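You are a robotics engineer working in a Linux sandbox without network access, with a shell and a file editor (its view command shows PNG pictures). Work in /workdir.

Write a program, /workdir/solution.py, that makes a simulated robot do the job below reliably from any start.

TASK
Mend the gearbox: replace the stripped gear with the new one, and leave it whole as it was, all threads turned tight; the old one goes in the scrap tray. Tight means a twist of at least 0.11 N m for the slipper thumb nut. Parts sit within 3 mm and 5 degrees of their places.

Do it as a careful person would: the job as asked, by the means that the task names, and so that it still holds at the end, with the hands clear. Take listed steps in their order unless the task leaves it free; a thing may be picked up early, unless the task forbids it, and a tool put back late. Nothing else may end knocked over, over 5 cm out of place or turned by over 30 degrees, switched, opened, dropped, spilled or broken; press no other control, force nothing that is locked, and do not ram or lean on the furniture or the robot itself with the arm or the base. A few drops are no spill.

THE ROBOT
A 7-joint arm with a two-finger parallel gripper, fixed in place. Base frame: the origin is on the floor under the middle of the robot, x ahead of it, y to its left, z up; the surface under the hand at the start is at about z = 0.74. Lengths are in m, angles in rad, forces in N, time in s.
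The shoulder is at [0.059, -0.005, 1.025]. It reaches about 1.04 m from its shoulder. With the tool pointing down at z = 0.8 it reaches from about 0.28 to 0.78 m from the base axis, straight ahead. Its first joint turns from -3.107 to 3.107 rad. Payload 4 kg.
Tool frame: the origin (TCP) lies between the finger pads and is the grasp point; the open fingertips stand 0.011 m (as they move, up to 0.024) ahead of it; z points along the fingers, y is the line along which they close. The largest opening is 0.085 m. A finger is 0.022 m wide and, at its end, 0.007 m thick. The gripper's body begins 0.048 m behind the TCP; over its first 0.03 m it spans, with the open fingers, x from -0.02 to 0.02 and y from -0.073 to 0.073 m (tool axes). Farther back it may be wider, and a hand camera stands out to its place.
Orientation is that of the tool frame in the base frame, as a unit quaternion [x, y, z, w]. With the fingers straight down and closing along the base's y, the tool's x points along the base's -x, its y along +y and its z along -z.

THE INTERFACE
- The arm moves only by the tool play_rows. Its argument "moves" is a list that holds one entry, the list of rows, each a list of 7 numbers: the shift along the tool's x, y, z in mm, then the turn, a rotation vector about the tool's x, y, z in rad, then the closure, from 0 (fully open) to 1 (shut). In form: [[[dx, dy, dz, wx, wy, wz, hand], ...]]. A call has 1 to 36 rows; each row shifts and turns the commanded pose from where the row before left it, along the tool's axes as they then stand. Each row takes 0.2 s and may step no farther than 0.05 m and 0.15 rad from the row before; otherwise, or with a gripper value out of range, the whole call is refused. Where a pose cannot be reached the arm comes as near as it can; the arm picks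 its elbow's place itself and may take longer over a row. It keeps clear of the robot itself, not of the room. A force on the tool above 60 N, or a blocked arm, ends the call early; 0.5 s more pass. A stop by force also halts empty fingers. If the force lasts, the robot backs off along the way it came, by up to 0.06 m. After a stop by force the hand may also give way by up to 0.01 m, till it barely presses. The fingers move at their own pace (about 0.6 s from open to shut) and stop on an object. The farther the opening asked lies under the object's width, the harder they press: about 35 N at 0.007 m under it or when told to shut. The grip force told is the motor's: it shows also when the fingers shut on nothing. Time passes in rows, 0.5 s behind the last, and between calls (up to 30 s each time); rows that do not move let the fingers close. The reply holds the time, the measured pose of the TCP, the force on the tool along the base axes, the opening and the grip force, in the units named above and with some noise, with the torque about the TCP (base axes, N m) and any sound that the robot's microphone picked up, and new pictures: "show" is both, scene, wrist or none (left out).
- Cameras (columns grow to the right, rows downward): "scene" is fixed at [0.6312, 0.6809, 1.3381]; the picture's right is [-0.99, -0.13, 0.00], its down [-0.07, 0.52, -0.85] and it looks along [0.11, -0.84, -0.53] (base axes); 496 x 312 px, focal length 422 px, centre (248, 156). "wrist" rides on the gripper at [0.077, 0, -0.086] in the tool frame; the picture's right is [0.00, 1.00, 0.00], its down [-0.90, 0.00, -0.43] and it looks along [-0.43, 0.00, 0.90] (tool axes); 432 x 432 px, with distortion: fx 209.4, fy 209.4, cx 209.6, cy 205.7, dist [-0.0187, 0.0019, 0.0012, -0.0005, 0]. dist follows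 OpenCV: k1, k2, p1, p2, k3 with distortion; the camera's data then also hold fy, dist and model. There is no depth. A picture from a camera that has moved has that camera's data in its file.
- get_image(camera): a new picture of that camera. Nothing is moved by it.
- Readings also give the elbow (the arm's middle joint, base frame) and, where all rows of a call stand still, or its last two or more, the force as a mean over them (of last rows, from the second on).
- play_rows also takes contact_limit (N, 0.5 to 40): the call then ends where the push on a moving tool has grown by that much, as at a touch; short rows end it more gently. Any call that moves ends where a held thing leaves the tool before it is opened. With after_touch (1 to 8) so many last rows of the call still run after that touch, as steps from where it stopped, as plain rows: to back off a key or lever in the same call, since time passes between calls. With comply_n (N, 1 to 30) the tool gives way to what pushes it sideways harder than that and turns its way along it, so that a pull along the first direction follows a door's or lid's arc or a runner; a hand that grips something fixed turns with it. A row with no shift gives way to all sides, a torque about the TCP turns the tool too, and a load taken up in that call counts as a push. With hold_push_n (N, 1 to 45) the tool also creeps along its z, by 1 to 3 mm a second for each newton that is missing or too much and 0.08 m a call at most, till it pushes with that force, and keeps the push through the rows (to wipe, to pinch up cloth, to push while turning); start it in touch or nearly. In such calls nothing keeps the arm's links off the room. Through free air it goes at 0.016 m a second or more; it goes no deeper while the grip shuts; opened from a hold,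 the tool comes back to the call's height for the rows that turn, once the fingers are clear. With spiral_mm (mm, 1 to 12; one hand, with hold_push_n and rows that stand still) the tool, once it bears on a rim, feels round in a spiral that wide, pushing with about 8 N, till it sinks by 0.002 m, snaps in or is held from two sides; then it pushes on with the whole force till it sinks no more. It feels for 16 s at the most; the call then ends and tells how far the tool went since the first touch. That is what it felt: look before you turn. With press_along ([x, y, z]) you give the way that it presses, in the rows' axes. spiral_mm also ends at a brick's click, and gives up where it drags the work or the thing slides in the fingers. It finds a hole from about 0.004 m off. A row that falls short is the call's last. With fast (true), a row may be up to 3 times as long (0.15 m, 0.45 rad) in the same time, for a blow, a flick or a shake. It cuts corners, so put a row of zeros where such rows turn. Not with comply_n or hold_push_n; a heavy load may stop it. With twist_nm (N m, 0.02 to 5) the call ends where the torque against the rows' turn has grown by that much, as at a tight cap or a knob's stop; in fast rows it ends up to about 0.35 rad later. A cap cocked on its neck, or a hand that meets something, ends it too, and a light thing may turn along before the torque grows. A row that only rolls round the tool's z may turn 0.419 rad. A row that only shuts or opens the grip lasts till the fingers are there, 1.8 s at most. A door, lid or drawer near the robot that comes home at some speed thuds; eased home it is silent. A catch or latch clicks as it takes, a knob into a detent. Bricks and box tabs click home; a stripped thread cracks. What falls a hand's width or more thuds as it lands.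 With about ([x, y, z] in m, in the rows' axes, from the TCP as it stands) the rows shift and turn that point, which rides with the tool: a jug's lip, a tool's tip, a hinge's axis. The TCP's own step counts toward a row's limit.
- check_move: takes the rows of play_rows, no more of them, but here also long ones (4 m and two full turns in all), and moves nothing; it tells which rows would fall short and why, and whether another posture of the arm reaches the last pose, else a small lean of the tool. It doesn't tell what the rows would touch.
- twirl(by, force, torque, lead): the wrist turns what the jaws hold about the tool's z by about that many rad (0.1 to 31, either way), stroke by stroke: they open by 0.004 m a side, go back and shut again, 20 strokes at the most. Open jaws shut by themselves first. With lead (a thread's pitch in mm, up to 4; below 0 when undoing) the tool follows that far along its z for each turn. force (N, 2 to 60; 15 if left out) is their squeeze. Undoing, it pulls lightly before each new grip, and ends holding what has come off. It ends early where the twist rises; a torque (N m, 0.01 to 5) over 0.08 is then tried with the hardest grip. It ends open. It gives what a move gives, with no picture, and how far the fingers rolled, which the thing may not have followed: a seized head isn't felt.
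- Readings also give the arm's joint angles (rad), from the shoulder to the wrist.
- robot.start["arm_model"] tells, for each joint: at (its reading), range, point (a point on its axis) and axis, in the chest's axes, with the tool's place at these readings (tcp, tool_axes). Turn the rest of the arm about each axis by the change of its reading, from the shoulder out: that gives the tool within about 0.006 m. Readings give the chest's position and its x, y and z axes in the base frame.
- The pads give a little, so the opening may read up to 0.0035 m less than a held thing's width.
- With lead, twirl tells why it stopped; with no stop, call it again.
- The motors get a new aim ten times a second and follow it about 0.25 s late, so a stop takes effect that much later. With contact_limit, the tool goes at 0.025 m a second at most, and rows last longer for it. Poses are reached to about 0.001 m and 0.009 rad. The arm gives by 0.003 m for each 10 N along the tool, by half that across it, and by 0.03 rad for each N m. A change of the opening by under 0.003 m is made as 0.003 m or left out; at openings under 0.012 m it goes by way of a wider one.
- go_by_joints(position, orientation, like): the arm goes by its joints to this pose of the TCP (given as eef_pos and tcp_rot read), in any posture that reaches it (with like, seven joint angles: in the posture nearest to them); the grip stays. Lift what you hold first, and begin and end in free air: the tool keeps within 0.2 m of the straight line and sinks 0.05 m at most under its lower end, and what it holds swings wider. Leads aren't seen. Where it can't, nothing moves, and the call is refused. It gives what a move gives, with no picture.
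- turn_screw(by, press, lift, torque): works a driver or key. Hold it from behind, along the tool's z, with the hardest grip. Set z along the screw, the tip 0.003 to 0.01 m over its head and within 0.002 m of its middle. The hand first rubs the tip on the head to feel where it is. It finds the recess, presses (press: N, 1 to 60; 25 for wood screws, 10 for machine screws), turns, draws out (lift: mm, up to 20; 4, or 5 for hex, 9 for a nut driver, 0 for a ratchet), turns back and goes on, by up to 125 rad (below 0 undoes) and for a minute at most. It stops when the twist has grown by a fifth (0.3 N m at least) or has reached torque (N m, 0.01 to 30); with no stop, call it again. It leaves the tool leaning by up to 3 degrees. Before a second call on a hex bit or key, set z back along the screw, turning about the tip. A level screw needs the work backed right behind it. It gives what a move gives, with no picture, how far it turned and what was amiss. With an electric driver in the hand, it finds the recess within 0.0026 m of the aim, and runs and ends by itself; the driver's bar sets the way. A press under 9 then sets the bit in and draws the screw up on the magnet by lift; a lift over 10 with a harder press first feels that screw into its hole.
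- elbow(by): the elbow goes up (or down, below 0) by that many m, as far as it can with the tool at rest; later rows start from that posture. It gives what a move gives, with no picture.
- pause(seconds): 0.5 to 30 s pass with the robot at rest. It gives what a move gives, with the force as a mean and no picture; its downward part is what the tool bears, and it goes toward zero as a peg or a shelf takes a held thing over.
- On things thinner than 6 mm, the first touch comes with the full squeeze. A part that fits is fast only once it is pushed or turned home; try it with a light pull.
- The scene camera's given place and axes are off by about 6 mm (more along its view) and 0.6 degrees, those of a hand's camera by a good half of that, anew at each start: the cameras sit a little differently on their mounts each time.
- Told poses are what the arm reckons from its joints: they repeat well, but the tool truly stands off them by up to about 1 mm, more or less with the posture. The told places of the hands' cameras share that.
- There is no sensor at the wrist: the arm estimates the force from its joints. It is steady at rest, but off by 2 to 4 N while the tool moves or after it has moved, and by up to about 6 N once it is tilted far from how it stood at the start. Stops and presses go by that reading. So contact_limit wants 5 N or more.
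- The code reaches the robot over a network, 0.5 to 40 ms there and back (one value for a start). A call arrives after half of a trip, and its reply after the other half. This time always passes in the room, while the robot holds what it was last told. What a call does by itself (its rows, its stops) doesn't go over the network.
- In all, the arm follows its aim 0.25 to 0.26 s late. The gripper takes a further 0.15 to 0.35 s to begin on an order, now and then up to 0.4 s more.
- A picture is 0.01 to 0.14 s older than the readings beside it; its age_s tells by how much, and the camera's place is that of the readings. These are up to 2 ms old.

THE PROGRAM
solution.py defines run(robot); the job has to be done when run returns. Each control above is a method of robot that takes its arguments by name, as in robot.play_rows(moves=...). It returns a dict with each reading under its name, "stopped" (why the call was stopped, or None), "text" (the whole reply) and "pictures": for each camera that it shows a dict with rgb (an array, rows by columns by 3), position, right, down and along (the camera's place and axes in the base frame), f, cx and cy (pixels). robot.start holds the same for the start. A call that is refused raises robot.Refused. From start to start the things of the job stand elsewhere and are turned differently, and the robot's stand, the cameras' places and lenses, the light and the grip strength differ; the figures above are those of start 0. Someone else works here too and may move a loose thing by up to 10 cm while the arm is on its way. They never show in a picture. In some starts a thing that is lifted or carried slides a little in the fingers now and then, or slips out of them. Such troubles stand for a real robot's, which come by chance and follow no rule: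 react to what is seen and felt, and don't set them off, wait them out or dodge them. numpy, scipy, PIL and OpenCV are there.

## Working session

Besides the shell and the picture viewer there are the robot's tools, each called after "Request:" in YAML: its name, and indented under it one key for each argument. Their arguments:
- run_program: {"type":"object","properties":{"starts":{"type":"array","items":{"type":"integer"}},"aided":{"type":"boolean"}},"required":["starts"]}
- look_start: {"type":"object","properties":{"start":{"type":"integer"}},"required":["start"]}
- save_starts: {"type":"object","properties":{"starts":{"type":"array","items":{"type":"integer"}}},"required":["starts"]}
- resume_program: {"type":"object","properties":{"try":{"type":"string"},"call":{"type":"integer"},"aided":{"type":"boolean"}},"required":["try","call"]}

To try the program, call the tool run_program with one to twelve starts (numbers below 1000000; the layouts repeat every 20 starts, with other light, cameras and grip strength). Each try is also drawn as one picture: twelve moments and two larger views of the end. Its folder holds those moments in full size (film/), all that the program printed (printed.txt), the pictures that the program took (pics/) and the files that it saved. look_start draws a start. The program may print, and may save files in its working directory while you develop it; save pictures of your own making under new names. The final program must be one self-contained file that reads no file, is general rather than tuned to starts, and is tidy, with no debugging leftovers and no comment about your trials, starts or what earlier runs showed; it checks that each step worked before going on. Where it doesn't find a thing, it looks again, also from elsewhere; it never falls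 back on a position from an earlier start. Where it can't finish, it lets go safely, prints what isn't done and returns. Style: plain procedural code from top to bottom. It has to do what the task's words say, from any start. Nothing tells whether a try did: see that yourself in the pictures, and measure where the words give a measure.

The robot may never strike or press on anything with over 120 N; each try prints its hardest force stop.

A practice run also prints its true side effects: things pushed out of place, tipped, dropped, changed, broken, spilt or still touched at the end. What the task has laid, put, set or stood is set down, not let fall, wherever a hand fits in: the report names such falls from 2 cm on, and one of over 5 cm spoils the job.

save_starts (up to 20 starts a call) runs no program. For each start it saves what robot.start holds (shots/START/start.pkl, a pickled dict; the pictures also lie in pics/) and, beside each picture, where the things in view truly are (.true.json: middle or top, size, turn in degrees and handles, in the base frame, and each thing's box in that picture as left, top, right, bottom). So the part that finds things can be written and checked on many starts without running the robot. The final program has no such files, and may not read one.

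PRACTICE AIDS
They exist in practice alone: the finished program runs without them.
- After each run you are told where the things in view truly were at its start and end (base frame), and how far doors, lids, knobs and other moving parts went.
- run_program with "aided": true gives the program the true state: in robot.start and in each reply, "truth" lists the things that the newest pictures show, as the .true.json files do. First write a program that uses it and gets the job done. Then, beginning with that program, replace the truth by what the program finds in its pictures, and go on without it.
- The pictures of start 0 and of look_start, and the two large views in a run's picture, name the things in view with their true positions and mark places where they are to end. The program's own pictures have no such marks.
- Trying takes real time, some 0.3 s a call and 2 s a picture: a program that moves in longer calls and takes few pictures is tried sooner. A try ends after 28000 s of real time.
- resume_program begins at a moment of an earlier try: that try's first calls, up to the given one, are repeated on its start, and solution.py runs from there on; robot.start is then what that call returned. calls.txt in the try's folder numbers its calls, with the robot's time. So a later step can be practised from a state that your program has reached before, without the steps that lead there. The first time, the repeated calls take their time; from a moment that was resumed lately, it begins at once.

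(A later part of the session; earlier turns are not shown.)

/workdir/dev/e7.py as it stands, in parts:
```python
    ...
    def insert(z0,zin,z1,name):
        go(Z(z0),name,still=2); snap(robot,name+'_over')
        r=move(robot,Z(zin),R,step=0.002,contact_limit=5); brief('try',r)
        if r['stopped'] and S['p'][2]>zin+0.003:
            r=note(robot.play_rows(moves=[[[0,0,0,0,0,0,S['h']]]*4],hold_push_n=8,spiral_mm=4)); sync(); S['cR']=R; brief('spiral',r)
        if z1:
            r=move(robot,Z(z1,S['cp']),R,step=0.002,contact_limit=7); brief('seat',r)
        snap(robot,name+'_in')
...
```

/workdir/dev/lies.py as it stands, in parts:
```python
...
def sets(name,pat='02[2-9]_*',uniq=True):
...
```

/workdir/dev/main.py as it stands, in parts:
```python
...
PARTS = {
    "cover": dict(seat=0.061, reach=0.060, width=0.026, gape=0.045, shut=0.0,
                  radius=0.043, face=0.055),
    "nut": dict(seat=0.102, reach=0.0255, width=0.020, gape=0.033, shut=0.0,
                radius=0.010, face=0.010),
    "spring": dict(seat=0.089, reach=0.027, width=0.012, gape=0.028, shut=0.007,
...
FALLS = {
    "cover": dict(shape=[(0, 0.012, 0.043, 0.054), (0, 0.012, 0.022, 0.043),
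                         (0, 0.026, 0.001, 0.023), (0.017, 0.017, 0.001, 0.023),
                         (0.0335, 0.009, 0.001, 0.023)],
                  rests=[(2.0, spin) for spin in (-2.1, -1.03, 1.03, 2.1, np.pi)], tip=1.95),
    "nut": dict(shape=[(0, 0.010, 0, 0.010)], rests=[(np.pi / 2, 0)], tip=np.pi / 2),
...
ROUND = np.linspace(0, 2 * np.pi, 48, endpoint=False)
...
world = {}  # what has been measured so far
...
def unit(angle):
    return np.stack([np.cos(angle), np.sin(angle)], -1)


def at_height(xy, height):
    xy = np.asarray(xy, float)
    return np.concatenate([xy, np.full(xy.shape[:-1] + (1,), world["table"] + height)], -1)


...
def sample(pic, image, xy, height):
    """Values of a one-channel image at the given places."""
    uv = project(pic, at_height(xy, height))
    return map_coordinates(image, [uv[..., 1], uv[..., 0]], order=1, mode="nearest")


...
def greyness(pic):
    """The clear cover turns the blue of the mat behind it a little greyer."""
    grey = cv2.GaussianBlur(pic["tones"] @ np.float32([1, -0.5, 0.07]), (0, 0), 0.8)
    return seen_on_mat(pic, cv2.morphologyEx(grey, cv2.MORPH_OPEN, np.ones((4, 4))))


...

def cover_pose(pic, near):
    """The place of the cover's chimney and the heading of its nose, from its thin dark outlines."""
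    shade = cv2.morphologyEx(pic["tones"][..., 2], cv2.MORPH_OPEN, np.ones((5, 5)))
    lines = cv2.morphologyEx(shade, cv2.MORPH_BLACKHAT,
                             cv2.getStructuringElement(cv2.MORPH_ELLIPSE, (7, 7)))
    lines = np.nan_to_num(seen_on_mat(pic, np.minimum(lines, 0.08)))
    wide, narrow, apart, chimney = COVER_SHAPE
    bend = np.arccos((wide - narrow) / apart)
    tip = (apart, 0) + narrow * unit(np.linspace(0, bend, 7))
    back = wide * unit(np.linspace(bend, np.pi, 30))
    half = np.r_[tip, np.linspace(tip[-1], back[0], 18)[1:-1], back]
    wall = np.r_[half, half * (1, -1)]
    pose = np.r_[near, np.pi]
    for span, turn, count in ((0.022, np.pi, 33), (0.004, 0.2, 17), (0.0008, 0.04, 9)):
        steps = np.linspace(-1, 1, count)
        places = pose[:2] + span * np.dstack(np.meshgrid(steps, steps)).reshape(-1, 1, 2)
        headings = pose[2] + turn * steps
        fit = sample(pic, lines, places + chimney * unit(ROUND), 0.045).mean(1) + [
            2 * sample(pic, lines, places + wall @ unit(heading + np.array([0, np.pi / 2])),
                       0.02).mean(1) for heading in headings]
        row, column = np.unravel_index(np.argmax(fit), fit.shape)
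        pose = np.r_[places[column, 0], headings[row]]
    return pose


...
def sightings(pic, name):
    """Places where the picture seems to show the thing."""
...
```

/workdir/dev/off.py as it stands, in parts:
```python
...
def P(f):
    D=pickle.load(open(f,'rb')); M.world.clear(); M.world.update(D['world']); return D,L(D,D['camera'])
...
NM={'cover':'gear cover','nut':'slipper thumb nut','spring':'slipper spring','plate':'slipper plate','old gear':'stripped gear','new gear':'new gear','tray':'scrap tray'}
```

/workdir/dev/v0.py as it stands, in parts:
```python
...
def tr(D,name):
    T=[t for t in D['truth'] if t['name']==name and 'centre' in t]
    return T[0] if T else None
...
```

```bash
cd /workdir; cat dev/lies.py; echo ------; cat dev/t26.py; echo ------; cat dev/t22.py; echo -----; cat dev/off.py; echo -----; cat dev/wrap.py; echo ----; cat dev/x6.py; ls; ls runs 2>/dev/null | tail -40
```

```text
import sys; sys.path.insert(0,'/workdir/dev')
from off import *
from main import *
def sets(name,pat='02[2-9]_*',uniq=True):
    out=[]; seen=set()
    for d in sorted(glob.glob('/workdir/runs/'+pat)):
        fs=sorted(glob.glob(d+'/*how_it_lies-view_from_%s.pkl'%name))
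        for k in range(0,len(fs)-2,3):
            L_=[P(f) for f in fs[k:k+3]]; t=[tr(D,NM[name]) for D,_ in L_]; t=[x for x in t if x]
            near=np.array(L_[2][0]['reply']['eef_pos'][:2])
            t=t[-1] if t and np.linalg.norm(near-t[-1]['centre'][:2])<.04 else None
            key=(d,str(t and t['centre']))
            if uniq and t and key in seen: continue
            seen.add(key); out.append((fs[k][14:30],dict(M.world),t,[p for _,p in L_],near))
    return out
------
from lies import *
ims=[]
S=sets('cover')
for tag,w,t,pics,near in S:
    M.world.update(w); r=resting_pose(pics,'cover',near); print(tag,t and (t['centre'],t['yaw'],t['tilt']),r['tilt'],round(r['fit'],2),np.degrees(r['heading']).round())
    for p in pics:
        g=greyness(p); st=np.arange(-.09,.09,.001); a=sample(p,g,near+np.dstack(np.meshgrid(st,st,indexing='ij')),.0275); a=a-np.nanmedian(a)
        im=np.dstack([np.clip(np.nan_to_num(a)*1500+60,0,255)]*3).astype(np.uint8); im[np.isnan(a)]=(0,0,160); cv2.putText(im,'%s %s'%(t and t['tilt'],r['tilt']),(4,14),0,.5,(255,255,0),1); ims.append(im)
sheet(ims,9,'/workdir/m1.png')
------
import sys,time,itertools; sys.path.insert(0,'/workdir/dev')
import t20
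from t20 import *
from multiprocessing import Pool
cv2.setNumThreads(1)
DATA=[]
for d in sorted(glob.glob('/workdir/runs/02[01]_*')):
    fs=sorted(glob.glob(d+'/*view_from_cover.pkl'))[:4]
    if fs:
        L_=[P(f) for f in fs]; DATA.append((dict(M.world),tr(L_[0][0],NM['cover']),[p for _,p in L_]))
def fitpose(pics,xy,shrink,thr,soft,score):
    name='cover'; cell=.002; N=50; T=36
    SHAPES['cover']['shape']=[(0, .013-shrink, .022, .055-shrink), (0, .027-shrink, shrink, .024-shrink/2), (.017, .018-shrink, shrink, .024-shrink/2), (.0335, .01-shrink, shrink, .024-shrink/2)]
    st=cell*np.arange(-N,N+1); g=xy+np.dstack(np.meshgrid(st,st)); level=.0275
    maps=[np.float32(sample(p,tint(p),g,level)) for p in pics]
    maps=[np.nan_to_num(np.tanh((m-np.nanmedian(m)-thr)/soft)).astype(np.float32) for m in maps]
    res=[]
    for tilt,spin in SHAPES[name]['rests']:
        best=(-1e9,)
        base=posed(name,Rotation.from_euler('zy',[spin,tilt],degrees=True))+(0,0,shrink)
        for b in ROUND:
            rims=base@Rotation.from_euler('z',b).as_matrix().T
            fit=0; area=0
            for p,m in zip(pics,maps):
                eye=p['position']-at_height(xy,0)
                flat=eye[:2]+(rims[...,:2]-eye[:2])*(eye[2]-level)/(eye[2]-rims[...,2:])
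                t=np.zeros((2*T+1,)*2,np.float32)
                for rim in flat: cv2.fillConvexPoly(t,cv2.convexHull(np.int32((rim/cell+T)*16)),1,shift=4)
                if score=='sum': fit=fit+cv2.matchTemplate(m,t,cv2.TM_CCORR)/len(pics)/600
                elif score=='ncc': fit=fit+cv2.matchTemplate(m,t,cv2.TM_CCOEFF_NORMED)/len(pics)
                else:
                    t=t-cv2.GaussianBlur(t,(0,0),score); fit=fit+cv2.matchTemplate(m,t/np.abs(t).sum(),cv2.TM_CCORR)/len(pics)
            _,v,_,loc=cv2.minMaxLoc(fit)
            if v>best[0]: best=(v,tilt,spin,b,xy+cell*(np.array(loc)+T-N),base[0].mean(0)[2])
        res.append(best)
    return sorted(res,key=lambda r:-r[0])
def ev(a):
    out=[]
    for w,t,pics in DATA:
        M.world.update(w); s=sightings(pics[0],'cover'); c=np.array(t['centre'][:2]); xy=s[0] if s else c
        r=fitpose(pics[1:],xy,*a); up=t['tilt']==0
        g=[x for x in r if (x[1]==0)==up][0]; o=[x for x in r if (x[1]==0)!=up][0]
        out.append((g[0],g[0]-o[0]))
    out=np.array(out); return '%s fit %s margins %s'%(a,np.round(np.sort(out[:,0])[[0,1,2,-1]],2),np.round(out[:,1],2))
if __name__=='__main__':
    with Pool(4) as p:
        for r in p.map(ev,list(itertools.product((.001,.0025),(.015,.025),(.012,),('sum','ncc',2,4)))): print(r)
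-----
from v0 import *
import main as M
np.set_printoptions(suppress=True,precision=2,linewidth=200)
C=pickle.load(open('/workdir/dev/calib.pkl','rb'))
class Fake:
    def __init__(s,pic): s.pic=pic
    def get_image(s,camera): return {'pictures':{camera:s.pic}}
def L(D,cam='wrist'): return M.look(Fake(D['pic']),cam)
def setup(d,cal=True):
    M.world.clear(); M.world.update(table=0.74,mat={},mount=np.zeros(6))
    p=L(load(d,'over',0))
    if cal: M.world['mount']=C[d,0][:6].copy()
    return p
def P(f):
    D=pickle.load(open(f,'rb')); M.world.clear(); M.world.update(D['world']); return D,L(D,D['camera'])
def pf(d,n): return glob.glob('/workdir/runs/%s/%03d_*.pkl'%(d,n))[0]
NM={'cover':'gear cover','nut':'slipper thumb nut','spring':'slipper spring','plate':'slipper plate','old gear':'stripped gear','new gear':'new gear','tray':'scrap tray'}
-----


# ======== development wrapper ========
import copy as _copy, sys as _sys, pickle as _pk, inspect as _ins, traceback as _tb
np.set_printoptions(suppress=True, precision=2, linewidth=200)
_KEYS=('time_s','eef_pos','tcp_rot','contact_force','ft_torque','opening','grasp_force','joint angles','elbow','chest','joints allow','mean force')
_DROP={}
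_D={'drops':0,'n':0,'calls':0,'truth':{}}
_NAMES={'gear cover':'cover','slipper thumb nut':'nut','slipper spring':'spring','slipper plate':'plate','stripped gear':'old gear','new gear':'new gear','scrap tray':'tray'}
def _stack():
    return [f.function for f in _ins.stack(0)[2:] if f.function in globals() and f.function not in ('run','_run','play','note','look','handle')][::-1]
def _log(*a): print(*a,file=_D['f'])
class _Spy:
    def __init__(s,r): s.r=r; s.start=r.start; s.Refused=r.Refused
    def __getattr__(s,k):
        def call(**kw):
            st=_stack(); drop=False
            if k=='play_rows' and len(kw)==1 and arm['held'] in _DROP and st[-1]=='move' and _D['drops']<_DROP.get('max',4) and 'stand_up' not in st:
                rows=kw['moves'][0]; w=[np.hypot(x[0],x[1])>1 for x in rows]
                if _D['rng'].random()<_DROP[arm['held']]*(sum(w)+_DROP.get('vertical',.15)*len(rows)):
                    j=int(_D['rng'].integers(max(len(rows)-3,1))); rows=[list(x) for x in rows[:j+4]]
                    for x in rows[j:]: x[6]=1-(arm['reply']['opening']+.012)/.085
                    kw=dict(moves=[rows+[[0]*6+[rows[-1][6]]]*3]); drop=True; _D['drops']+=1
            r=getattr(s.r,k)(**kw); _D['calls']+=1
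            if drop:
                r['stopped']='the held thing left the tool'; t=s.r.get_image(camera='scene')['truth']; _D['calls']+=1
                t=[(np.round((np.array(x['centre'])-np.r_[world['shaft'],.74])*1e3).tolist(),x['tilt']) for x in t if 'centre' in x and _NAMES.get(x['name'])==arm['held']]
                print('DROP',_D['calls'],arm['held'],st[0],np.round((np.array(r['eef_pos'])-np.r_[world['shaft'],.74])*1e3),t); _log('   DROP',t)
            if k=='get_image':
                cam=kw['camera']; tag='-'.join(st[-2:])+'_'+str(_D.get('part','')).replace(' ','')
                _pk.dump({'pic':r['pictures'][cam],'camera':cam,'truth':r.get('truth'),'reply':{k:v for k,v in arm['reply'].items() if k!='pictures'},'world':_copy.deepcopy(world),'held':arm['held']},open('%03d_%s.pkl'%(_D['n'],tag),'wb'))
                ch=[]
                for t in r.get('truth') or []:
                    if 'centre' in t and t['name'] in _NAMES:
                        v=(t['centre'],t['yaw'],t['tilt']); n=_NAMES[t['name']]
                        if _D['truth'].get(n)!=v: ch.append('%s %s %s %s'%(n,*v))
                        _D['truth'][n]=v
                _log('#%d pic %03d %s %s'%(_D['calls'],_D['n'],cam,tag),ch or ''); _D['n']+=1
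            else:
                extra=[l[:110] for l in r['text'].split('\n') if not l.startswith(_KEYS)]
                extra=['touch' if 'as much as was asked' in l else l for l in extra]
                o={a:b for a,b in kw.items() if a not in('moves','position','orientation','like')}
                if extra or o or k!='play_rows' or st[-1]=='set_opening':
                    _log('#%d'%_D['calls'],k,'>'.join(st),o or '','t',r['time_s'],'p',r['eef_pos'],'F',r['contact_force'],'Tz',r['ft_torque'][2],'o',r['opening'],'g',r['grasp_force'],extra or '')
            return r
        return call
def _trace(name):
    f=globals()[name]
    def g(*a,**k):
        if name=='handle': _D['part']=a[1]; _log('==',a[1],a[2].__name__)
        try: out=f(*a,**k)
        except Setback as e:
            if not hasattr(e,'seen'): e.seen=1; _log('   !! #%d'%_D['calls'],name,e,arm['reply']['eef_pos'],arm['reply']['opening'],arm['reply']['grasp_force'],arm['reply']['stopped'],[l for l in arm['reply']['text'].split('\n') if 'heard' in l])
            raise
        if name=='survey': _log('   survey',{k:np.round(np.array(world[k])*1000,2) for k in('table','mount','shaft')},np.degrees(world['heading']))
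        elif name=='grip': _log('   ahead %.2f turn %.1f'%(arm['ahead']*1e3,np.degrees(arm['turn'])))
        elif name in('inspect','resting_pose','how_it_lies'):
            if name!='how_it_lies': _log('   ',name,a[1],out and {k:np.round(np.array(v)*(57.3 if k in('heading','tilt') else 1000),1).tolist() for k,v in out.items()})
        elif name=='free_lane': _log('   lane',out)
        elif out is not None: _log('   ',name,np.round(np.array(out)*1000,1) if not isinstance(out,(bool,np.bool_)) else out)
        return out
    g.__name__=name; globals()[name]=g
for _n in ('how_it_lies','resting_pose','free_lane','lower','stand_up','tip_over','handle','survey','grip','inspect','touch_down','on_gearbox','free_spot','roomiest_yaw','check_hold','put_on','pick_up','take_off','scrap','park'): _trace(_n)
_run=run
def run(robot):
    _D['rng']=np.random.default_rng(int(sum(p['rgb'].sum() for p in list(robot.start['pictures'].values())[:1]))+_DROP.get('seed',0))
    _D['f']=open('log.txt','w',buffering=1)
    try: _run(_Spy(robot))
    except Exception: _log(_tb.format_exc()); print(_tb.format_exc()[-700:])
----
def truth(robot,name):
    for cam in ('wrist','scene'):
        t=[t for t in robot.get_image(camera=cam)['truth'] if 'centre' in t and _NAMES.get(t['name'])==name]
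        if t: return t[0]
_handle=handle
def handle(robot,name,step):
    if step.__name__!='park': raise SystemError
    world.update({'blocked':[],'upside down':False}); _D['part']=name
    rng=_D['rng']
    try:
        y0=world['yaw']
        if name=='cover': world['yaw']=rng.uniform(.6,3.6)
        on_gearbox(robot,name); world['yaw']=y0; take_off(robot,name)
        xy=free_spot(robot,'cover'); xy=xy*np.clip(np.linalg.norm(xy)-.03,.4,.56)/np.linalg.norm(xy); yaw=np.arctan2(xy[1],xy[0])+np.pi/2+rng.uniform(-.2,.3)
        travel(robot,xy,0.15,yaw)
        move(robot,xy,0.15,pitch={'cover':rng.uniform(.7,1.4),'spring':rng.uniform(1.2,1.5),'nut':rng.uniform(1.3,1.5),'plate':1.7}[name])
        move(robot,xy,{'cover':rng.uniform(.08,.12),'plate':rng.uniform(.12,.14)}.get(name,rng.uniform(.08,.09)))
        release(robot,0.06); move(robot,xy,0.15)
    except Setback as e: print(name,'early',e)
    travel(robot,tcp_place(),.15,world['yaw'])
    t=truth(robot,name); a=t and t['tilt']
    if name=='nut' and a==180: world['upside down']=True
    for k in range(3):
        try:
            if arm['held']: park(robot,name)
            pick_up(robot,name); t=truth(robot,name); print(name,a,'->',t and t['tilt'],end='; '); park(robot,name); break
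        except Setback as e: print(name,a,e)
def _run(robot,_r=_run):
    try: _r(robot)
    except SystemError: pass
dev
m1.png
m2.png
pics
runs
shots
solution.py
start0
018_start46
018_start47
018_start48
018_start49
018_start50
018_start51
018_start52
019_start102
019_start106
019_start108
019_start112
019_start114
019_start117
020_start60
020_start61
021_start62
021_start63
021_start64
021_start65
021_start66
021_start67
021_start69
021_start70
021_start71
021_start72
021_start73
021_start75
022_start80
022_start82
023_start62
024_start62
025_start80
025_start81
025_start82
025_start83
025_start86
025_start88
025_start94
025_start97
w18
```

```bash
cd /workdir; ls runs | sed 's/_start.*//' | uniq -c | tr '\n' ' '; echo; ls runs/025_start80 | head -60; ls runs/018_start52 | grep -i cover; grep -n "def inspect_cover" -A32 dev/main_v1.py; nproc
```

```text
      1 002       1 003       1 004       1 005       1 006       1 007       1 008       6 009      12 010       2 011       1 012       8 013      12 014       1 015      12 016       1 017       8 018       6 019       2 020      12 021       2 022       1 023       1 024       8 025       1 w18 
000_survey-find_gearbox_.pkl
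001_survey-find_gearbox_.pkl
002_survey-calibrate_.pkl
003_survey-calibrate_.pkl
004_survey-calibrate_.pkl
005_survey-calibrate_.pkl
006_survey-calibrate_.pkl
007_survey-calibrate_.pkl
008_survey-calibrate_.pkl
009_survey-calibrate_.pkl
010_on_gearbox_cover.pkl
011_free_spot-room_on_mat_cover.pkl
012_truth_cover.pkl
013_locate-candidates_cover.pkl
014_inspect_cover-view_from_cover.pkl
015_how_it_lies-view_from_cover.pkl
016_how_it_lies-view_from_cover.pkl
017_how_it_lies-view_from_cover.pkl
018_free_lane-room_on_mat_cover.pkl
019_inspect_cover-view_from_cover.pkl
020_locate-candidates_cover.pkl
021_inspect_cover-view_from_cover.pkl
022_locate-candidates_cover.pkl
023_inspect_cover-view_from_cover.pkl
024_locate-candidates_cover.pkl
025_locate-candidates_cover.pkl
026_inspect_cover-view_from_cover.pkl
027_locate-candidates_cover.pkl
028_locate-candidates_cover.pkl
029_inspect_cover-view_from_cover.pkl
030_inspect_cover-view_from_cover.pkl
031_locate-candidates_cover.pkl
032_inspect_cover-view_from_cover.pkl
033_locate-candidates_cover.pkl
034_inspect_cover-view_from_cover.pkl
035_locate-candidates_cover.pkl
036_locate-candidates_cover.pkl
037_inspect_cover-view_from_cover.pkl
038_locate-candidates_cover.pkl
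039_locate-candidates_cover.pkl
040_inspect_cover-view_from_cover.pkl
041_on_gearbox_nut.pkl
042_free_spot-room_on_mat_nut.pkl
043_truth_nut.pkl
044_locate-candidates_nut.pkl
045_locate-candidates_nut.pkl
046_inspect-view_from_nut.pkl
047_inspect-view_from_nut.pkl
048_truth_nut.pkl
049_free_spot-room_on_mat_nut.pkl
050_on_gearbox_spring.pkl
051_free_spot-room_on_mat_spring.pkl
052_truth_spring.pkl
053_locate-candidates_spring.pkl
054_locate-candidates_spring.pkl
055_inspect-view_from_spring.pkl
056_how_it_lies-view_from_spring.pkl
057_how_it_lies-view_from_spring.pkl
058_how_it_lies-view_from_spring.pkl
059_free_lane-room_on_mat_spring.pkl
514:def inspect_cover(robot, xy):
515-    """Measures the cover from beyond its nose, where its walls show as sharp lines."""
516-    heading = world["heading"]
517-    for _ in range(5):
518-        yaw = np.clip((heading + np.pi) % (2 * np.pi), *YAW_RANGE)
519-        pic = view_from(robot, xy, xy, 0.11, yaw)
520-        seen = sightings(pic, "cover")
521-        if not seen:
522-            return None
523-        if np.linalg.norm(seen[0] - xy) > 0.03:
524-            xy = seen[0]
525-            continue
526-        pose = cover_pose(pic, seen[0])
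527-        settled = np.linalg.norm(pose[:2] - xy) < 0.005 and np.cos(pose[2] - heading) > 0.99
528-        xy, heading = pose[:2], pose[2]
529-        if settled:
530-            return dict(xy=xy, foot=0.0, heading=heading)
531-    return None
532-
533-
534-def inspect(robot, name, xy):
535-    """Measures a thing from straight above; None if it isn't near xy."""
536-    if name == "cover":
537-        return inspect_cover(robot, xy)
538-    for _ in range(3):
539-        height = CARRY if name == "tray" else 0.085
540-        pic = view_from(robot, camera_over(xy, world["yaw"]), xy, height, world["yaw"])
541-        near = [p for p in sightings(pic, name) if np.linalg.norm(p - xy) < 0.12]
542-        if not near:
543-            return None
544-        last, xy = xy, near[0]
545-        if np.linalg.norm(xy - last) < 0.008:
546-            break
2
```

```bash
cd /workdir; cat dev/sh.sh; cat dev/x5.py; grep -n "def tr" -A8 dev/v0.py; grep -n "def sheet" -A12 dev/v0.py;  grep -n "def crop" -A12 dev/v0.py
```

```text
# usage: sh.sh rundir part [max]
awk -v p="$2" '/ pic /{on=($0 ~ "_"p"( |$)")} on' runs/$1/log.txt | grep -v "^    lower 0.0\|^    lower -\|roomiest\|view_from_[a-z]* $\|candidates_[a-z]* $\|reach_down>set_opening\|regain_pose\|free_spot\|^    inspect.*'fit'" | sed "s/pick_up>//; s/play_rows//; s/ F \[[^]]*\] Tz [-0-9.]*//; s/{'contact_limit': .}//; s/ t [0-9.]* p//; s/'foot': 0.0, //; s/stand_up>//; s/set_opening//; s/lower>move//" | cut -c1-${4:-150} | sed -n "${3:-1,60}p"
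def truth(robot,name):
    for cam in ('wrist','scene'):
        t=[t for t in robot.get_image(camera=cam)['truth'] if 'centre' in t and _NAMES.get(t['name'])==name]
        if t: return t[0]
def handle(robot,name,step):
    world['blocked']=[]; _D['part']=name
    if step.__name__!='park': raise SystemError
    rng=_D['rng']
    y0=world['yaw']
    if name=='cover': world['yaw']=rng.uniform(.6,3.6)
    on_gearbox(robot,name); take_off(robot,name); world['yaw']=y0
    b={'cover':-0.45,'nut':-0.1,'spring':0.2,'plate':0.5}[name]; r=max(.42,world['shaft'][0]-.22)
    xy=r*unit(b); yaw=b+np.pi/2
    try:
        travel(robot,xy,0.15,yaw)
        p=rng.uniform(1.0,1.5) if name in('cover','spring') else rng.uniform(1.3,1.6)
        move(robot,xy,0.12,pitch=p)
        J=np.round(arm['reply']['joint angles'],2)
        move(robot,xy,{'cover':rng.uniform(.06,.12),'plate':rng.uniform(.065,.11)}.get(name,rng.uniform(.055,.07)))
    except Setback as e: print(name,e,arm['reply']['text'][-300:]); return
    release(robot,0.06)
    move(robot,xy,0.15,pitch=0)
    t=truth(robot,name); print(name,t and (t['centre'][2],t['tilt']),end='; ')
    if not t or t['centre'][2]<.7: return
    c=np.array(t['centre'][:2])+rng.normal(0,.002,2)
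    if np.linalg.norm(c)<.3: return
    h=0.11 if name=='cover' else 0.085
    set_opening(robot,.085)
    try:
        view_from(robot,camera_over(c,np.pi/2),c,h,np.pi/2)
        for yaw in (np.pi/2,np.pi,1.5*np.pi): view_from(robot,c,c,h,yaw)
    except Setback as e: print(name,e)
    world['places'][name]=c

def _run(robot,_r=_run):
    try: _r(robot)
    except SystemError: pass
9:def tr(D,name):
10-    T=[t for t in D['truth'] if t['name']==name and 'centre' in t]
11-    return T[0] if T else None
12-def shaft(d): return np.array(tr(load(d,'cal',0),'slipper thumb nut')['centre'][:2])
13-def proj0(pic,P):
14-    q=(np.asarray(P)-pic['position'])@np.array([pic['right'],pic['down'],pic['along']]).T
15-    x,y=q[...,0]/q[...,2],q[...,1]/q[...,2]
16-    k1,k2,p1,p2,k3=pic.get('dist',np.zeros(5)); r2=x*x+y*y; s=1+r2*(k1+r2*(k2+r2*k3))
17-    return np.stack([pic['cx']+pic['f']*(x*s+2*p1*x*y+p2*(r2+2*x*x)),pic['cy']+pic.get('fy',pic['f'])*(y*s+p1*(r2+2*y*y)+2*p2*x*y)],-1)
22:def sheet(ims,cols,out):
23-    ims=list(ims)
24-    while len(ims)%cols: ims.append(np.zeros_like(ims[0]))
25-    Image.fromarray(np.vstack([np.hstack(ims[i:i+cols]) for i in range(0,len(ims),cols)])).save(out)
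18:def crop(pic,c,h,s,gamma=0.7):
19-    M=np.array([[s,0,(h-c[0])*s],[0,s,(h-c[1])*s]],float)
20-    a=cv2.warpAffine(pic['rgb'],M,(int(2*h*s),int(2*h*s)),flags=cv2.INTER_CUBIC)
21-    return (255*(a/255.)**gamma).astype(np.uint8),M
22-def sheet(ims,cols,out):
23-    ims=list(ims)
24-    while len(ims)%cols: ims.append(np.zeros_like(ims[0]))
25-    Image.fromarray(np.vstack([np.hstack(ims[i:i+cols]) for i in range(0,len(ims),cols)])).save(out)
```

```bash
cd /workdir/dev; cat > t27.py <<'E'
import sys; sys.path.insert(0,'/workdir/dev')
from off import *
from main import *
import inspect as I
src=I.getsource(M.cover_pose).replace("    return pose","    return pose,fit.max(),sample(pic,lines,pose[:2]+chimney*unit(ROUND),.045).mean(),sample(pic,lines,pose[:2]+wall@unit(pose[2]+np.array([0,np.pi/2])),.02)")
exec(src.replace('def cover_pose','def cp2'),M.__dict__)
fs=sorted(glob.glob('/workdir/runs/01[4-9]_*/*inspect_cover-view_from_cover.pkl')+glob.glob('/workdir/runs/02[2-9]_*/*inspect_cover-view_from_cover.pkl')+glob.glob('/workdir/runs/02[01]_*/*view_from_cover.pkl'))
print(len(fs))
rows=[]
for f in fs:
    D,p=P(f)
    if not D['truth']: continue
    t=tr(D,'gear cover')
    if not t: continue
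    c=np.array(t['centre'][:2]); 
    if np.linalg.norm(c-D['reply']['eef_pos'][:2])>.1: continue
    s=sightings(p,'cover'); ok=bool(s) and np.linalg.norm(s[0]-c)<.03
    pose,fit,ch,wl=M.cp2(p,s[0] if ok else c)
    rows.append((t['tilt']>5,fit,f[14:30],ok,ch,wl.mean(),(wl>.01).mean(),np.linalg.norm(pose[:2]-c)*1e3,D['reply']['opening'],np.linalg.norm(c-D['reply']['eef_pos'][:2])*1e3))
pickle.dump(rows,open('t27.pkl','wb'))
up=[r for r in rows if not r[0]]; ly=[r for r in rows if r[0]]
print(len(up),len(ly))
for r in sorted(up,key=lambda r:r[1])[:25]: print('up %.3f %s %s ch %.3f wall %.3f cov %.2f err %.1f open %.3f d %.0f'%r[1:])
for r in sorted(ly,key=lambda r:-r[1])[:15]: print('ly %.3f %s %s ch %.3f wall %.3f cov %.2f err %.1f open %.3f d %.0f'%r[1:])
print(np.percentile([r[1] for r in up],[5,25,50,75,95]),np.percentile([r[1] for r in ly],[5,25,50,75,95]))
E
time python3 t27.py
```

```text
135
81 44
up 0.048 025_start80/019_ False ch 0.004 wall 0.022 cov 0.51 err 9.5 open 0.000 d 40
up 0.050 025_start80/030_ False ch 0.005 wall 0.023 cov 0.49 err 9.0 open 0.000 d 40
up 0.075 016_start42/053_ True ch 0.027 wall 0.024 cov 0.52 err 8.1 open 0.050 d 10
up 0.076 021_start70/015_ True ch 0.023 wall 0.026 cov 0.54 err 8.0 open 0.085 d 2
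up 0.076 016_start42/067_ True ch 0.029 wall 0.024 cov 0.49 err 8.1 open 0.050 d 10
up 0.076 016_start42/047_ True ch 0.027 wall 0.024 cov 0.46 err 8.1 open 0.050 d 8
up 0.076 016_start42/087_ True ch 0.028 wall 0.024 cov 0.50 err 8.1 open 0.050 d 13
up 0.076 016_start42/057_ True ch 0.028 wall 0.024 cov 0.48 err 8.1 open 0.050 d 9
up 0.077 025_start82/024_ True ch 0.029 wall 0.024 cov 0.45 err 7.8 open 0.045 d 9
up 0.077 016_start42/077_ True ch 0.028 wall 0.024 cov 0.51 err 7.9 open 0.050 d 11
up 0.077 016_start42/083_ True ch 0.026 wall 0.026 cov 0.50 err 8.3 open 0.050 d 13
up 0.078 025_start82/019_ True ch 0.028 wall 0.025 cov 0.46 err 8.1 open 0.045 d 6
up 0.079 022_start82/014_ True ch 0.024 wall 0.027 cov 0.57 err 7.5 open 0.060 d 3
up 0.079 016_start42/063_ True ch 0.029 wall 0.025 cov 0.46 err 8.3 open 0.050 d 11
up 0.079 021_start70/013_ True ch 0.026 wall 0.026 cov 0.53 err 8.0 open 0.085 d 2
up 0.079 016_start42/097_ True ch 0.026 wall 0.027 cov 0.51 err 7.7 open 0.050 d 14
up 0.080 016_start42/093_ True ch 0.025 wall 0.027 cov 0.51 err 7.6 open 0.050 d 15
up 0.081 016_start42/073_ True ch 0.030 wall 0.025 cov 0.51 err 8.3 open 0.050 d 13
up 0.082 022_start82/018_ True ch 0.027 wall 0.028 cov 0.53 err 7.5 open 0.060 d 8
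up 0.083 025_start82/030_ True ch 0.026 wall 0.029 cov 0.63 err 8.7 open 0.000 d 10
up 0.090 025_start97/027_ False ch 0.032 wall 0.029 cov 0.51 err 7.3 open 0.000 d 17
up 0.090 025_start80/021_ False ch 0.031 wall 0.030 cov 0.60 err 7.4 open 0.000 d 7
up 0.090 025_start82/023_ True ch 0.032 wall 0.029 cov 0.58 err 8.8 open 0.045 d 34
up 0.091 021_start70/014_ True ch 0.025 wall 0.033 cov 0.60 err 7.3 open 0.085 d 3
up 0.093 025_start82/029_ True ch 0.042 wall 0.026 cov 0.52 err 9.7 open 0.000 d 46
ly 0.081 025_start97/017_ True ch 0.025 wall 0.028 cov 0.45 err 7.6 open 0.060 d 9
ly 0.071 021_start75/013_ True ch 0.014 wall 0.028 cov 0.54 err 6.0 open 0.085 d 3
ly 0.068 025_start97/022_ True ch 0.005 wall 0.031 cov 0.65 err 11.4 open 0.045 d 35
ly 0.065 021_start75/014_ True ch 0.022 wall 0.022 cov 0.40 err 5.0 open 0.085 d 3
ly 0.065 021_start64/014_ True ch 0.023 wall 0.021 cov 0.49 err 18.6 open 0.085 d 4
ly 0.063 021_start75/015_ True ch 0.011 wall 0.026 cov 0.42 err 21.8 open 0.085 d 3
ly 0.063 021_start72/014_ True ch 0.026 wall 0.018 cov 0.33 err 4.6 open 0.085 d 3
ly 0.063 025_start83/014_ True ch 0.006 wall 0.029 cov 0.53 err 8.3 open 0.060 d 8
ly 0.062 021_start66/013_ True ch 0.013 wall 0.025 cov 0.51 err 6.9 open 0.085 d 4
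ly 0.060 021_start62/013_ True ch 0.012 wall 0.024 cov 0.46 err 6.9 open 0.085 d 1
ly 0.060 025_start82/014_ True ch 0.018 wall 0.021 cov 0.52 err 20.3 open 0.060 d 11
ly 0.059 021_start73/013_ True ch 0.015 wall 0.022 cov 0.44 err 8.0 open 0.085 d 4
ly 0.059 021_start72/013_ True ch 0.008 wall 0.025 cov 0.44 err 4.1 open 0.085 d 3
ly 0.057 021_start72/015_ True ch 0.009 wall 0.024 cov 0.46 err 21.7 open 0.085 d 3
ly 0.056 021_start73/015_ True ch 0.010 wall 0.023 cov 0.46 err 8.4 open 0.085 d 4
[0.08 0.09 0.1  0.11 0.11] [0.03 0.04 0.05 0.06 0.07]
real	0m55.600s
user	0m40.372s
sys	0m15.252s
```

View /workdir/m1.png

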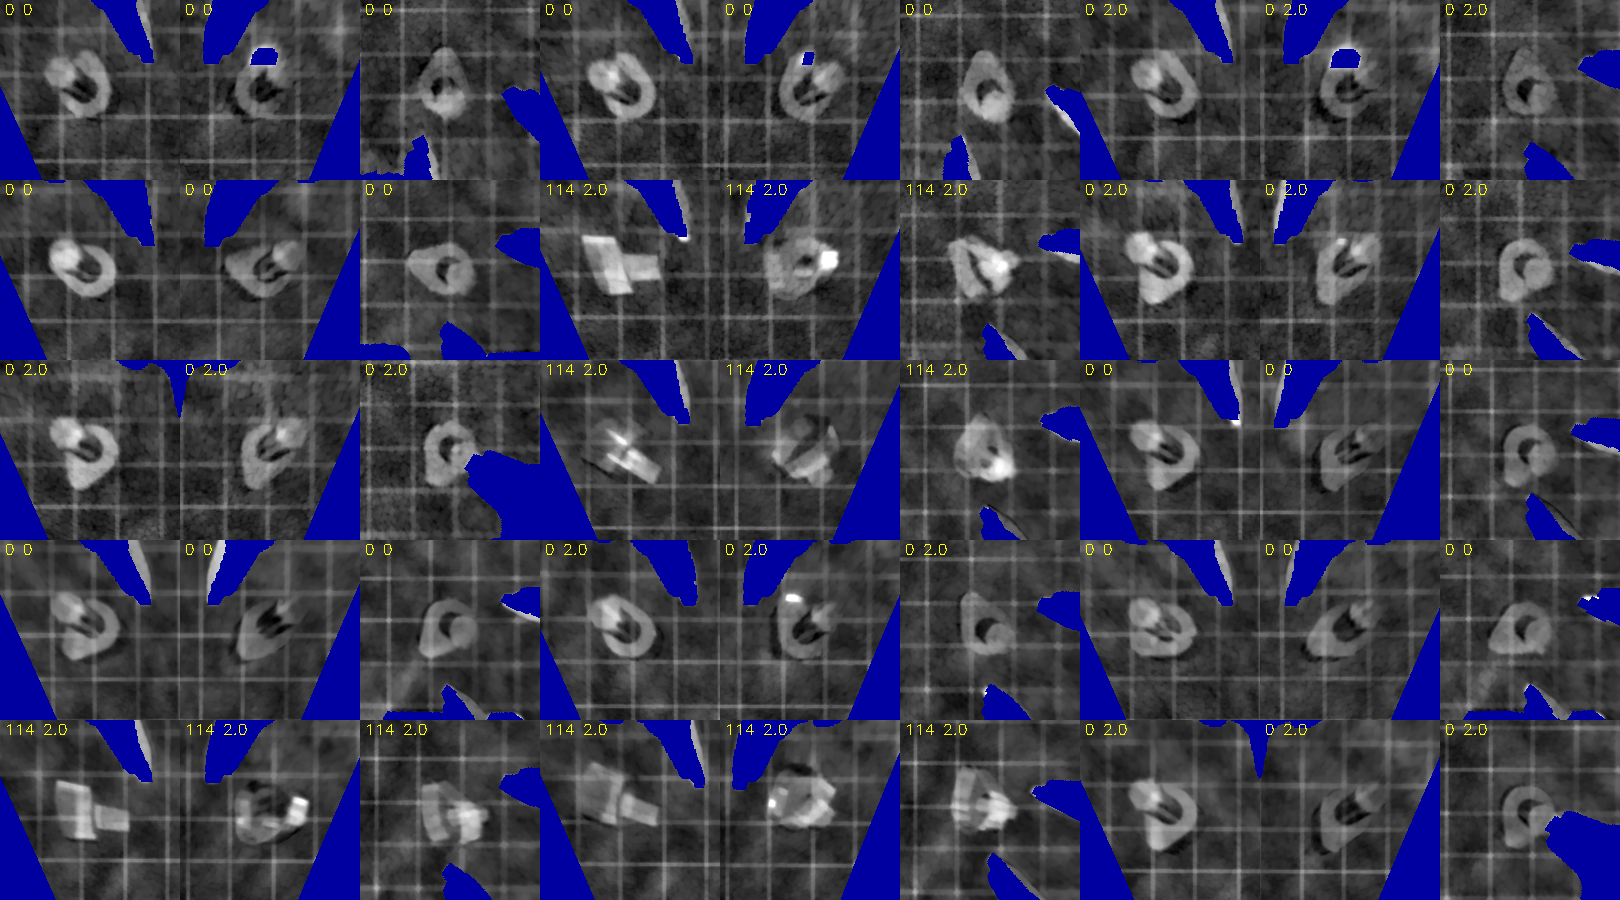

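```bash
cd /workdir/dev; cat > t28.py <<'E'
from lies import *
cv2.setNumThreads(1)
from multiprocessing import Pool
def rims2(shape,tilt,spin):
    points = np.array([[(x + radius * np.cos(angle), radius * np.sin(angle), z) for z in ends for angle in ROUND[::2]] for x, radius, *ends in shape])
    points = points @ Rotation.from_euler("zy", [spin, tilt]).as_matrix().T
    return points - (*points[0, :, :2].mean(0), points[..., 2].min() if tilt else 0)
UP=[(0,.026,.023,.024),(.017,.0175,.023,.024),(.0335,.009,.023,.024),(0,.012,.0235,.0235),(0,.012,.054,.055)]
def rp(pics,near,hole=True,thr=.02):
    name='cover'
    cell, level, half = PARTS[name]["radius"] / 20, PARTS[name]["face"] / 2, 44
    steps = cell * np.arange(-half - 20, half + 21)
    maps = []
    for pic in pics:
        tint = sample(pic, greyness(pic) / thr, near + np.dstack(np.meshgrid(steps, steps)), level)
        maps.append(np.nan_to_num(np.tanh(1.5 * (tint - np.nanmedian(tint) - 1))))
    poses = []
    for tilt, spin in [(0, 0)] + FALLS[name]["rests"]:
        lying = rims2(FALLS[name]['shape'] if tilt else UP, tilt, spin)
        for heading in ROUND:
            points, fit = lying @ Rotation.from_euler("z", heading).as_matrix().T, 0
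            for pic, seen in zip(pics, maps):
                eye = pic["position"] - at_height(near, 0)
                rays = (points - eye) * (level - eye[2]) / (points[..., 2:] - eye[2])
                shadow = np.zeros((2 * half + 1,) * 2, np.float32)
                for k,rim in enumerate(np.int32(16 * ((eye + rays)[..., :2] / cell + half))):
                    cv2.fillConvexPoly(shadow, cv2.convexHull(rim), 0 if (not tilt and k==3 and hole) else 1, shift=4)
                edge = shadow - cv2.GaussianBlur(shadow, (0, 0), 4)
                fit += cv2.matchTemplate(seen, edge / np.abs(edge).sum(), cv2.TM_CCORR) / len(pics)
            _, best, _, place = cv2.minMaxLoc(fit)
            poses.append(dict(xy=near + steps[np.add(place, half)], tilt=tilt,spin=spin, heading=heading, fit=best))
    return max([p for p in poses if not p['tilt']],key=lambda p:p['fit']),max([p for p in poses if p['tilt']],key=lambda p:p['fit'])
S=sets('cover')
for d in sorted(glob.glob('/workdir/runs/02[01]_*')):
    fs=sorted(glob.glob(d+'/*view_from_cover.pkl'))[:4]
    if fs:
        L_=[P(f) for f in fs]; t=tr(L_[0][0],NM['cover']); S.append((d[14:],dict(M.world),t,[p for _,p in L_][1:],np.array(t['centre'][:2])))
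def ev(s):
    tag,w,t,pics,near=s; M.world.update(w); o=[]
    for thr in (.02,.013):
        u,l=rp(pics,near,True,thr); o.append('up %.2f ly %.2f m %+.2f'%(u['fit'],l['fit'],(u['fit']-l['fit'])*(1 if t['tilt']<5 else -1)))
    return '%s tilt %3d yaw %4d | %s | up hd %4d xy %s | ly hd %4d sp %.1f'%(tag,t['tilt'],t['yaw'],' | '.join(o),np.degrees(u['heading']),np.round((u['xy']-t['centre'][:2])*1e3),np.degrees(l['heading']),l['spin'])
if __name__=='__main__':
    with Pool(2) as p:
        for r in p.map(ev,S): print(r)
E
time python3 t28.py
```

```text
022_start80/015_ tilt   0 yaw  176 | up 0.52 ly 0.33 m +0.19 | up 0.56 ly 0.35 m +0.21 | up hd  180 xy [ 6. -1.] | ly hd   67 sp 1.0
022_start82/015_ tilt   0 yaw -172 | up 0.65 ly 0.40 m +0.25 | up 0.64 ly 0.40 m +0.23 | up hd  187 xy [7. 0.] | ly hd   59 sp 1.0
025_start80/015_ tilt   0 yaw -174 | up 0.46 ly 0.29 m +0.17 | up 0.52 ly 0.32 m +0.20 | up hd  180 xy [ 7. -1.] | ly hd  277 sp -1.0
025_start81/015_ tilt   0 yaw -104 | up 0.65 ly 0.42 m +0.23 | up 0.66 ly 0.43 m +0.23 | up hd  254 xy [2. 7.] | ly hd  262 sp 3.1
025_start82/015_ tilt 114 yaw -154 | up 0.38 ly 0.52 m +0.15 | up 0.35 ly 0.52 m +0.16 | up hd   97 xy [  6. -11.] | ly hd  105 sp 1.0
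025_start82/020_ tilt   0 yaw  -28 | up 0.62 ly 0.43 m +0.18 | up 0.58 ly 0.43 m +0.15 | up hd  330 xy [-9.  3.] | ly hd   90 sp -1.0
025_start82/031_ tilt   0 yaw  -24 | up 0.63 ly 0.40 m +0.23 | up 0.59 ly 0.40 m +0.19 | up hd  337 xy [-9.  2.] | ly hd   90 sp -1.0
025_start83/015_ tilt 114 yaw  158 | up 0.33 ly 0.37 m +0.05 | up 0.33 ly 0.39 m +0.06 | up hd   45 xy [ -6. -11.] | ly hd   52 sp 1.0
025_start83/020_ tilt   0 yaw  -27 | up 0.55 ly 0.34 m +0.21 | up 0.61 ly 0.36 m +0.25 | up hd  330 xy [-7.  3.] | ly hd   90 sp -1.0
025_start86/015_ tilt   0 yaw  -41 | up 0.51 ly 0.32 m +0.20 | up 0.56 ly 0.36 m +0.20 | up hd  322 xy [-7.  4.] | ly hd   82 sp -1.0
025_start88/018_ tilt   0 yaw -150 | up 0.58 ly 0.36 m +0.21 | up 0.60 ly 0.38 m +0.22 | up hd  202 xy [7. 2.] | ly hd   97 sp 1.0
025_start94/015_ tilt   0 yaw  -61 | up 0.55 ly 0.35 m +0.20 | up 0.58 ly 0.38 m +0.20 | up hd  299 xy [-3.  7.] | ly hd  180 sp 1.0
025_start97/018_ tilt 114 yaw -166 | up 0.31 ly 0.41 m +0.09 | up 0.31 ly 0.42 m +0.11 | up hd   82 xy [  2. -15.] | ly hd   82 sp 3.1
025_start97/023_ tilt 114 yaw  178 | up 0.37 ly 0.46 m +0.09 | up 0.36 ly 0.48 m +0.12 | up hd   67 xy [ -1. -12.] | ly hd   67 sp 3.1
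025_start97/031_ tilt   0 yaw  -26 | up 0.51 ly 0.31 m +0.20 | up 0.56 ly 0.35 m +0.21 | up hd  337 xy [-9.  2.] | ly hd   90 sp -1.0
020_start60 tilt 114 yaw   78 | up 0.24 ly 0.36 m +0.12 | up 0.23 ly 0.36 m +0.14 | up hd   82 xy [  6. -21.] | ly hd   45 sp 3.1
020_start61 tilt 114 yaw   77 | up 0.29 ly 0.48 m +0.18 | up 0.30 ly 0.48 m +0.18 | up hd   52 xy [ -6. -11.] | ly hd   45 sp 3.1
021_start62 tilt 114 yaw  179 | up 0.41 ly 0.62 m +0.21 | up 0.39 ly 0.62 m +0.23 | up hd   67 xy [  0. -11.] | ly hd   74 sp 1.0
021_start63 tilt 114 yaw  128 | up 0.32 ly 0.52 m +0.20 | up 0.31 ly 0.49 m +0.18 | up hd   14 xy [-13.  -9.] | ly hd   29 sp 1.0
021_start64 tilt 114 yaw  -15 | up 0.35 ly 0.49 m +0.14 | up 0.35 ly 0.51 m +0.17 | up hd  322 xy [-9. -6.] | ly hd   90 sp -1.0
021_start66 tilt 114 yaw  180 | up 0.43 ly 0.58 m +0.16 | up 0.42 ly 0.58 m +0.17 | up hd   67 xy [ -2. -13.] | ly hd   82 sp 1.0
021_start69 tilt 114 yaw -145 | up 0.33 ly 0.38 m +0.05 | up 0.32 ly 0.36 m +0.03 | up hd  322 xy [-6.  2.] | ly hd  322 sp -1.0
021_start70 tilt   0 yaw -173 | up 0.72 ly 0.49 m +0.23 | up 0.70 ly 0.49 m +0.22 | up hd  187 xy [6. 0.] | ly hd  187 sp 3.1
021_start71 tilt 114 yaw   86 | up 0.34 ly 0.53 m +0.19 | up 0.35 ly 0.53 m +0.17 | up hd   67 xy [ -6. -13.] | ly hd   52 sp 3.1
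021_start72 tilt 114 yaw  167 | up 0.39 ly 0.57 m +0.18 | up 0.38 ly 0.58 m +0.20 | up hd   52 xy [ -4. -11.] | ly hd   59 sp 1.0
021_start73 tilt 114 yaw  -10 | up 0.40 ly 0.61 m +0.21 | up 0.38 ly 0.61 m +0.23 | up hd  337 xy [-9. -9.] | ly hd   97 sp -1.0
021_start75 tilt 114 yaw  177 | up 0.38 ly 0.56 m +0.17 | up 0.39 ly 0.57 m +0.19 | up hd   67 xy [ -2. -13.] | ly hd   74 sp 1.0
real	0m24.358s
user	0m42.434s
sys	0m0.857s
```

```bash
cd /workdir/dev; sed -i 's/for thr in (.02,.013):/for hole in (True,False):/; s/rp(pics,near,True,thr)/rp(pics,near,hole,.016)/' t28.py; python3 t28.py | cut -c1-95
```

```text
022_start80/015_ tilt   0 yaw  176 | up 0.54 ly 0.34 m +0.20 | up 0.50 ly 0.34 m +0.16 | up hd 
022_start82/015_ tilt   0 yaw -172 | up 0.65 ly 0.41 m +0.24 | up 0.64 ly 0.41 m +0.23 | up hd 
025_start80/015_ tilt   0 yaw -174 | up 0.50 ly 0.31 m +0.19 | up 0.45 ly 0.31 m +0.14 | up hd 
025_start81/015_ tilt   0 yaw -104 | up 0.66 ly 0.43 m +0.24 | up 0.68 ly 0.43 m +0.26 | up hd 
025_start82/015_ tilt 114 yaw -154 | up 0.37 ly 0.52 m +0.16 | up 0.48 ly 0.52 m +0.04 | up hd 
025_start82/020_ tilt   0 yaw  -28 | up 0.60 ly 0.44 m +0.17 | up 0.62 ly 0.44 m +0.19 | up hd 
025_start82/031_ tilt   0 yaw  -24 | up 0.61 ly 0.40 m +0.21 | up 0.63 ly 0.40 m +0.22 | up hd 
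025_start83/015_ tilt 114 yaw  158 | up 0.33 ly 0.39 m +0.05 | up 0.44 ly 0.39 m -0.05 | up hd 
025_start83/020_ tilt   0 yaw  -27 | up 0.59 ly 0.35 m +0.24 | up 0.58 ly 0.35 m +0.23 | up hd 
025_start86/015_ tilt   0 yaw  -41 | up 0.55 ly 0.35 m +0.20 | up 0.54 ly 0.35 m +0.20 | up hd 
025_start88/018_ tilt   0 yaw -150 | up 0.60 ly 0.38 m +0.22 | up 0.56 ly 0.38 m +0.19 | up hd 
025_start94/015_ tilt   0 yaw  -61 | up 0.57 ly 0.37 m +0.21 | up 0.58 ly 0.37 m +0.21 | up hd 
025_start97/018_ tilt 114 yaw -166 | up 0.32 ly 0.42 m +0.10 | up 0.41 ly 0.42 m +0.01 | up hd 
025_start97/023_ tilt 114 yaw  178 | up 0.37 ly 0.48 m +0.11 | up 0.50 ly 0.48 m -0.02 | up hd 
025_start97/031_ tilt   0 yaw  -26 | up 0.55 ly 0.34 m +0.21 | up 0.52 ly 0.34 m +0.19 | up hd 
020_start60 tilt 114 yaw   78 | up 0.23 ly 0.37 m +0.14 | up 0.32 ly 0.37 m +0.05 | up hd  262 
020_start61 tilt 114 yaw   77 | up 0.30 ly 0.49 m +0.19 | up 0.43 ly 0.49 m +0.06 | up hd   52 
021_start62 tilt 114 yaw  179 | up 0.40 ly 0.62 m +0.22 | up 0.53 ly 0.62 m +0.09 | up hd   67 
021_start63 tilt 114 yaw  128 | up 0.32 ly 0.51 m +0.19 | up 0.44 ly 0.51 m +0.07 | up hd   14 
021_start64 tilt 114 yaw  -15 | up 0.35 ly 0.51 m +0.15 | up 0.48 ly 0.51 m +0.02 | up hd  322 
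021_start66 tilt 114 yaw  180 | up 0.42 ly 0.59 m +0.16 | up 0.55 ly 0.59 m +0.03 | up hd   67 
021_start69 tilt 114 yaw -145 | up 0.33 ly 0.37 m +0.04 | up 0.42 ly 0.37 m -0.05 | up hd  322 
021_start70 tilt   0 yaw -173 | up 0.72 ly 0.49 m +0.22 | up 0.69 ly 0.49 m +0.20 | up hd  187 
021_start71 tilt 114 yaw   86 | up 0.35 ly 0.53 m +0.18 | up 0.48 ly 0.53 m +0.05 | up hd   67 
021_start72 tilt 114 yaw  167 | up 0.39 ly 0.58 m +0.19 | up 0.50 ly 0.58 m +0.09 | up hd   52 
021_start73 tilt 114 yaw  -10 | up 0.39 ly 0.61 m +0.22 | up 0.52 ly 0.61 m +0.09 | up hd  337 
021_start75 tilt 114 yaw  177 | up 0.39 ly 0.57 m +0.18 | up 0.52 ly 0.57 m +0.05 | up hd   67 
```

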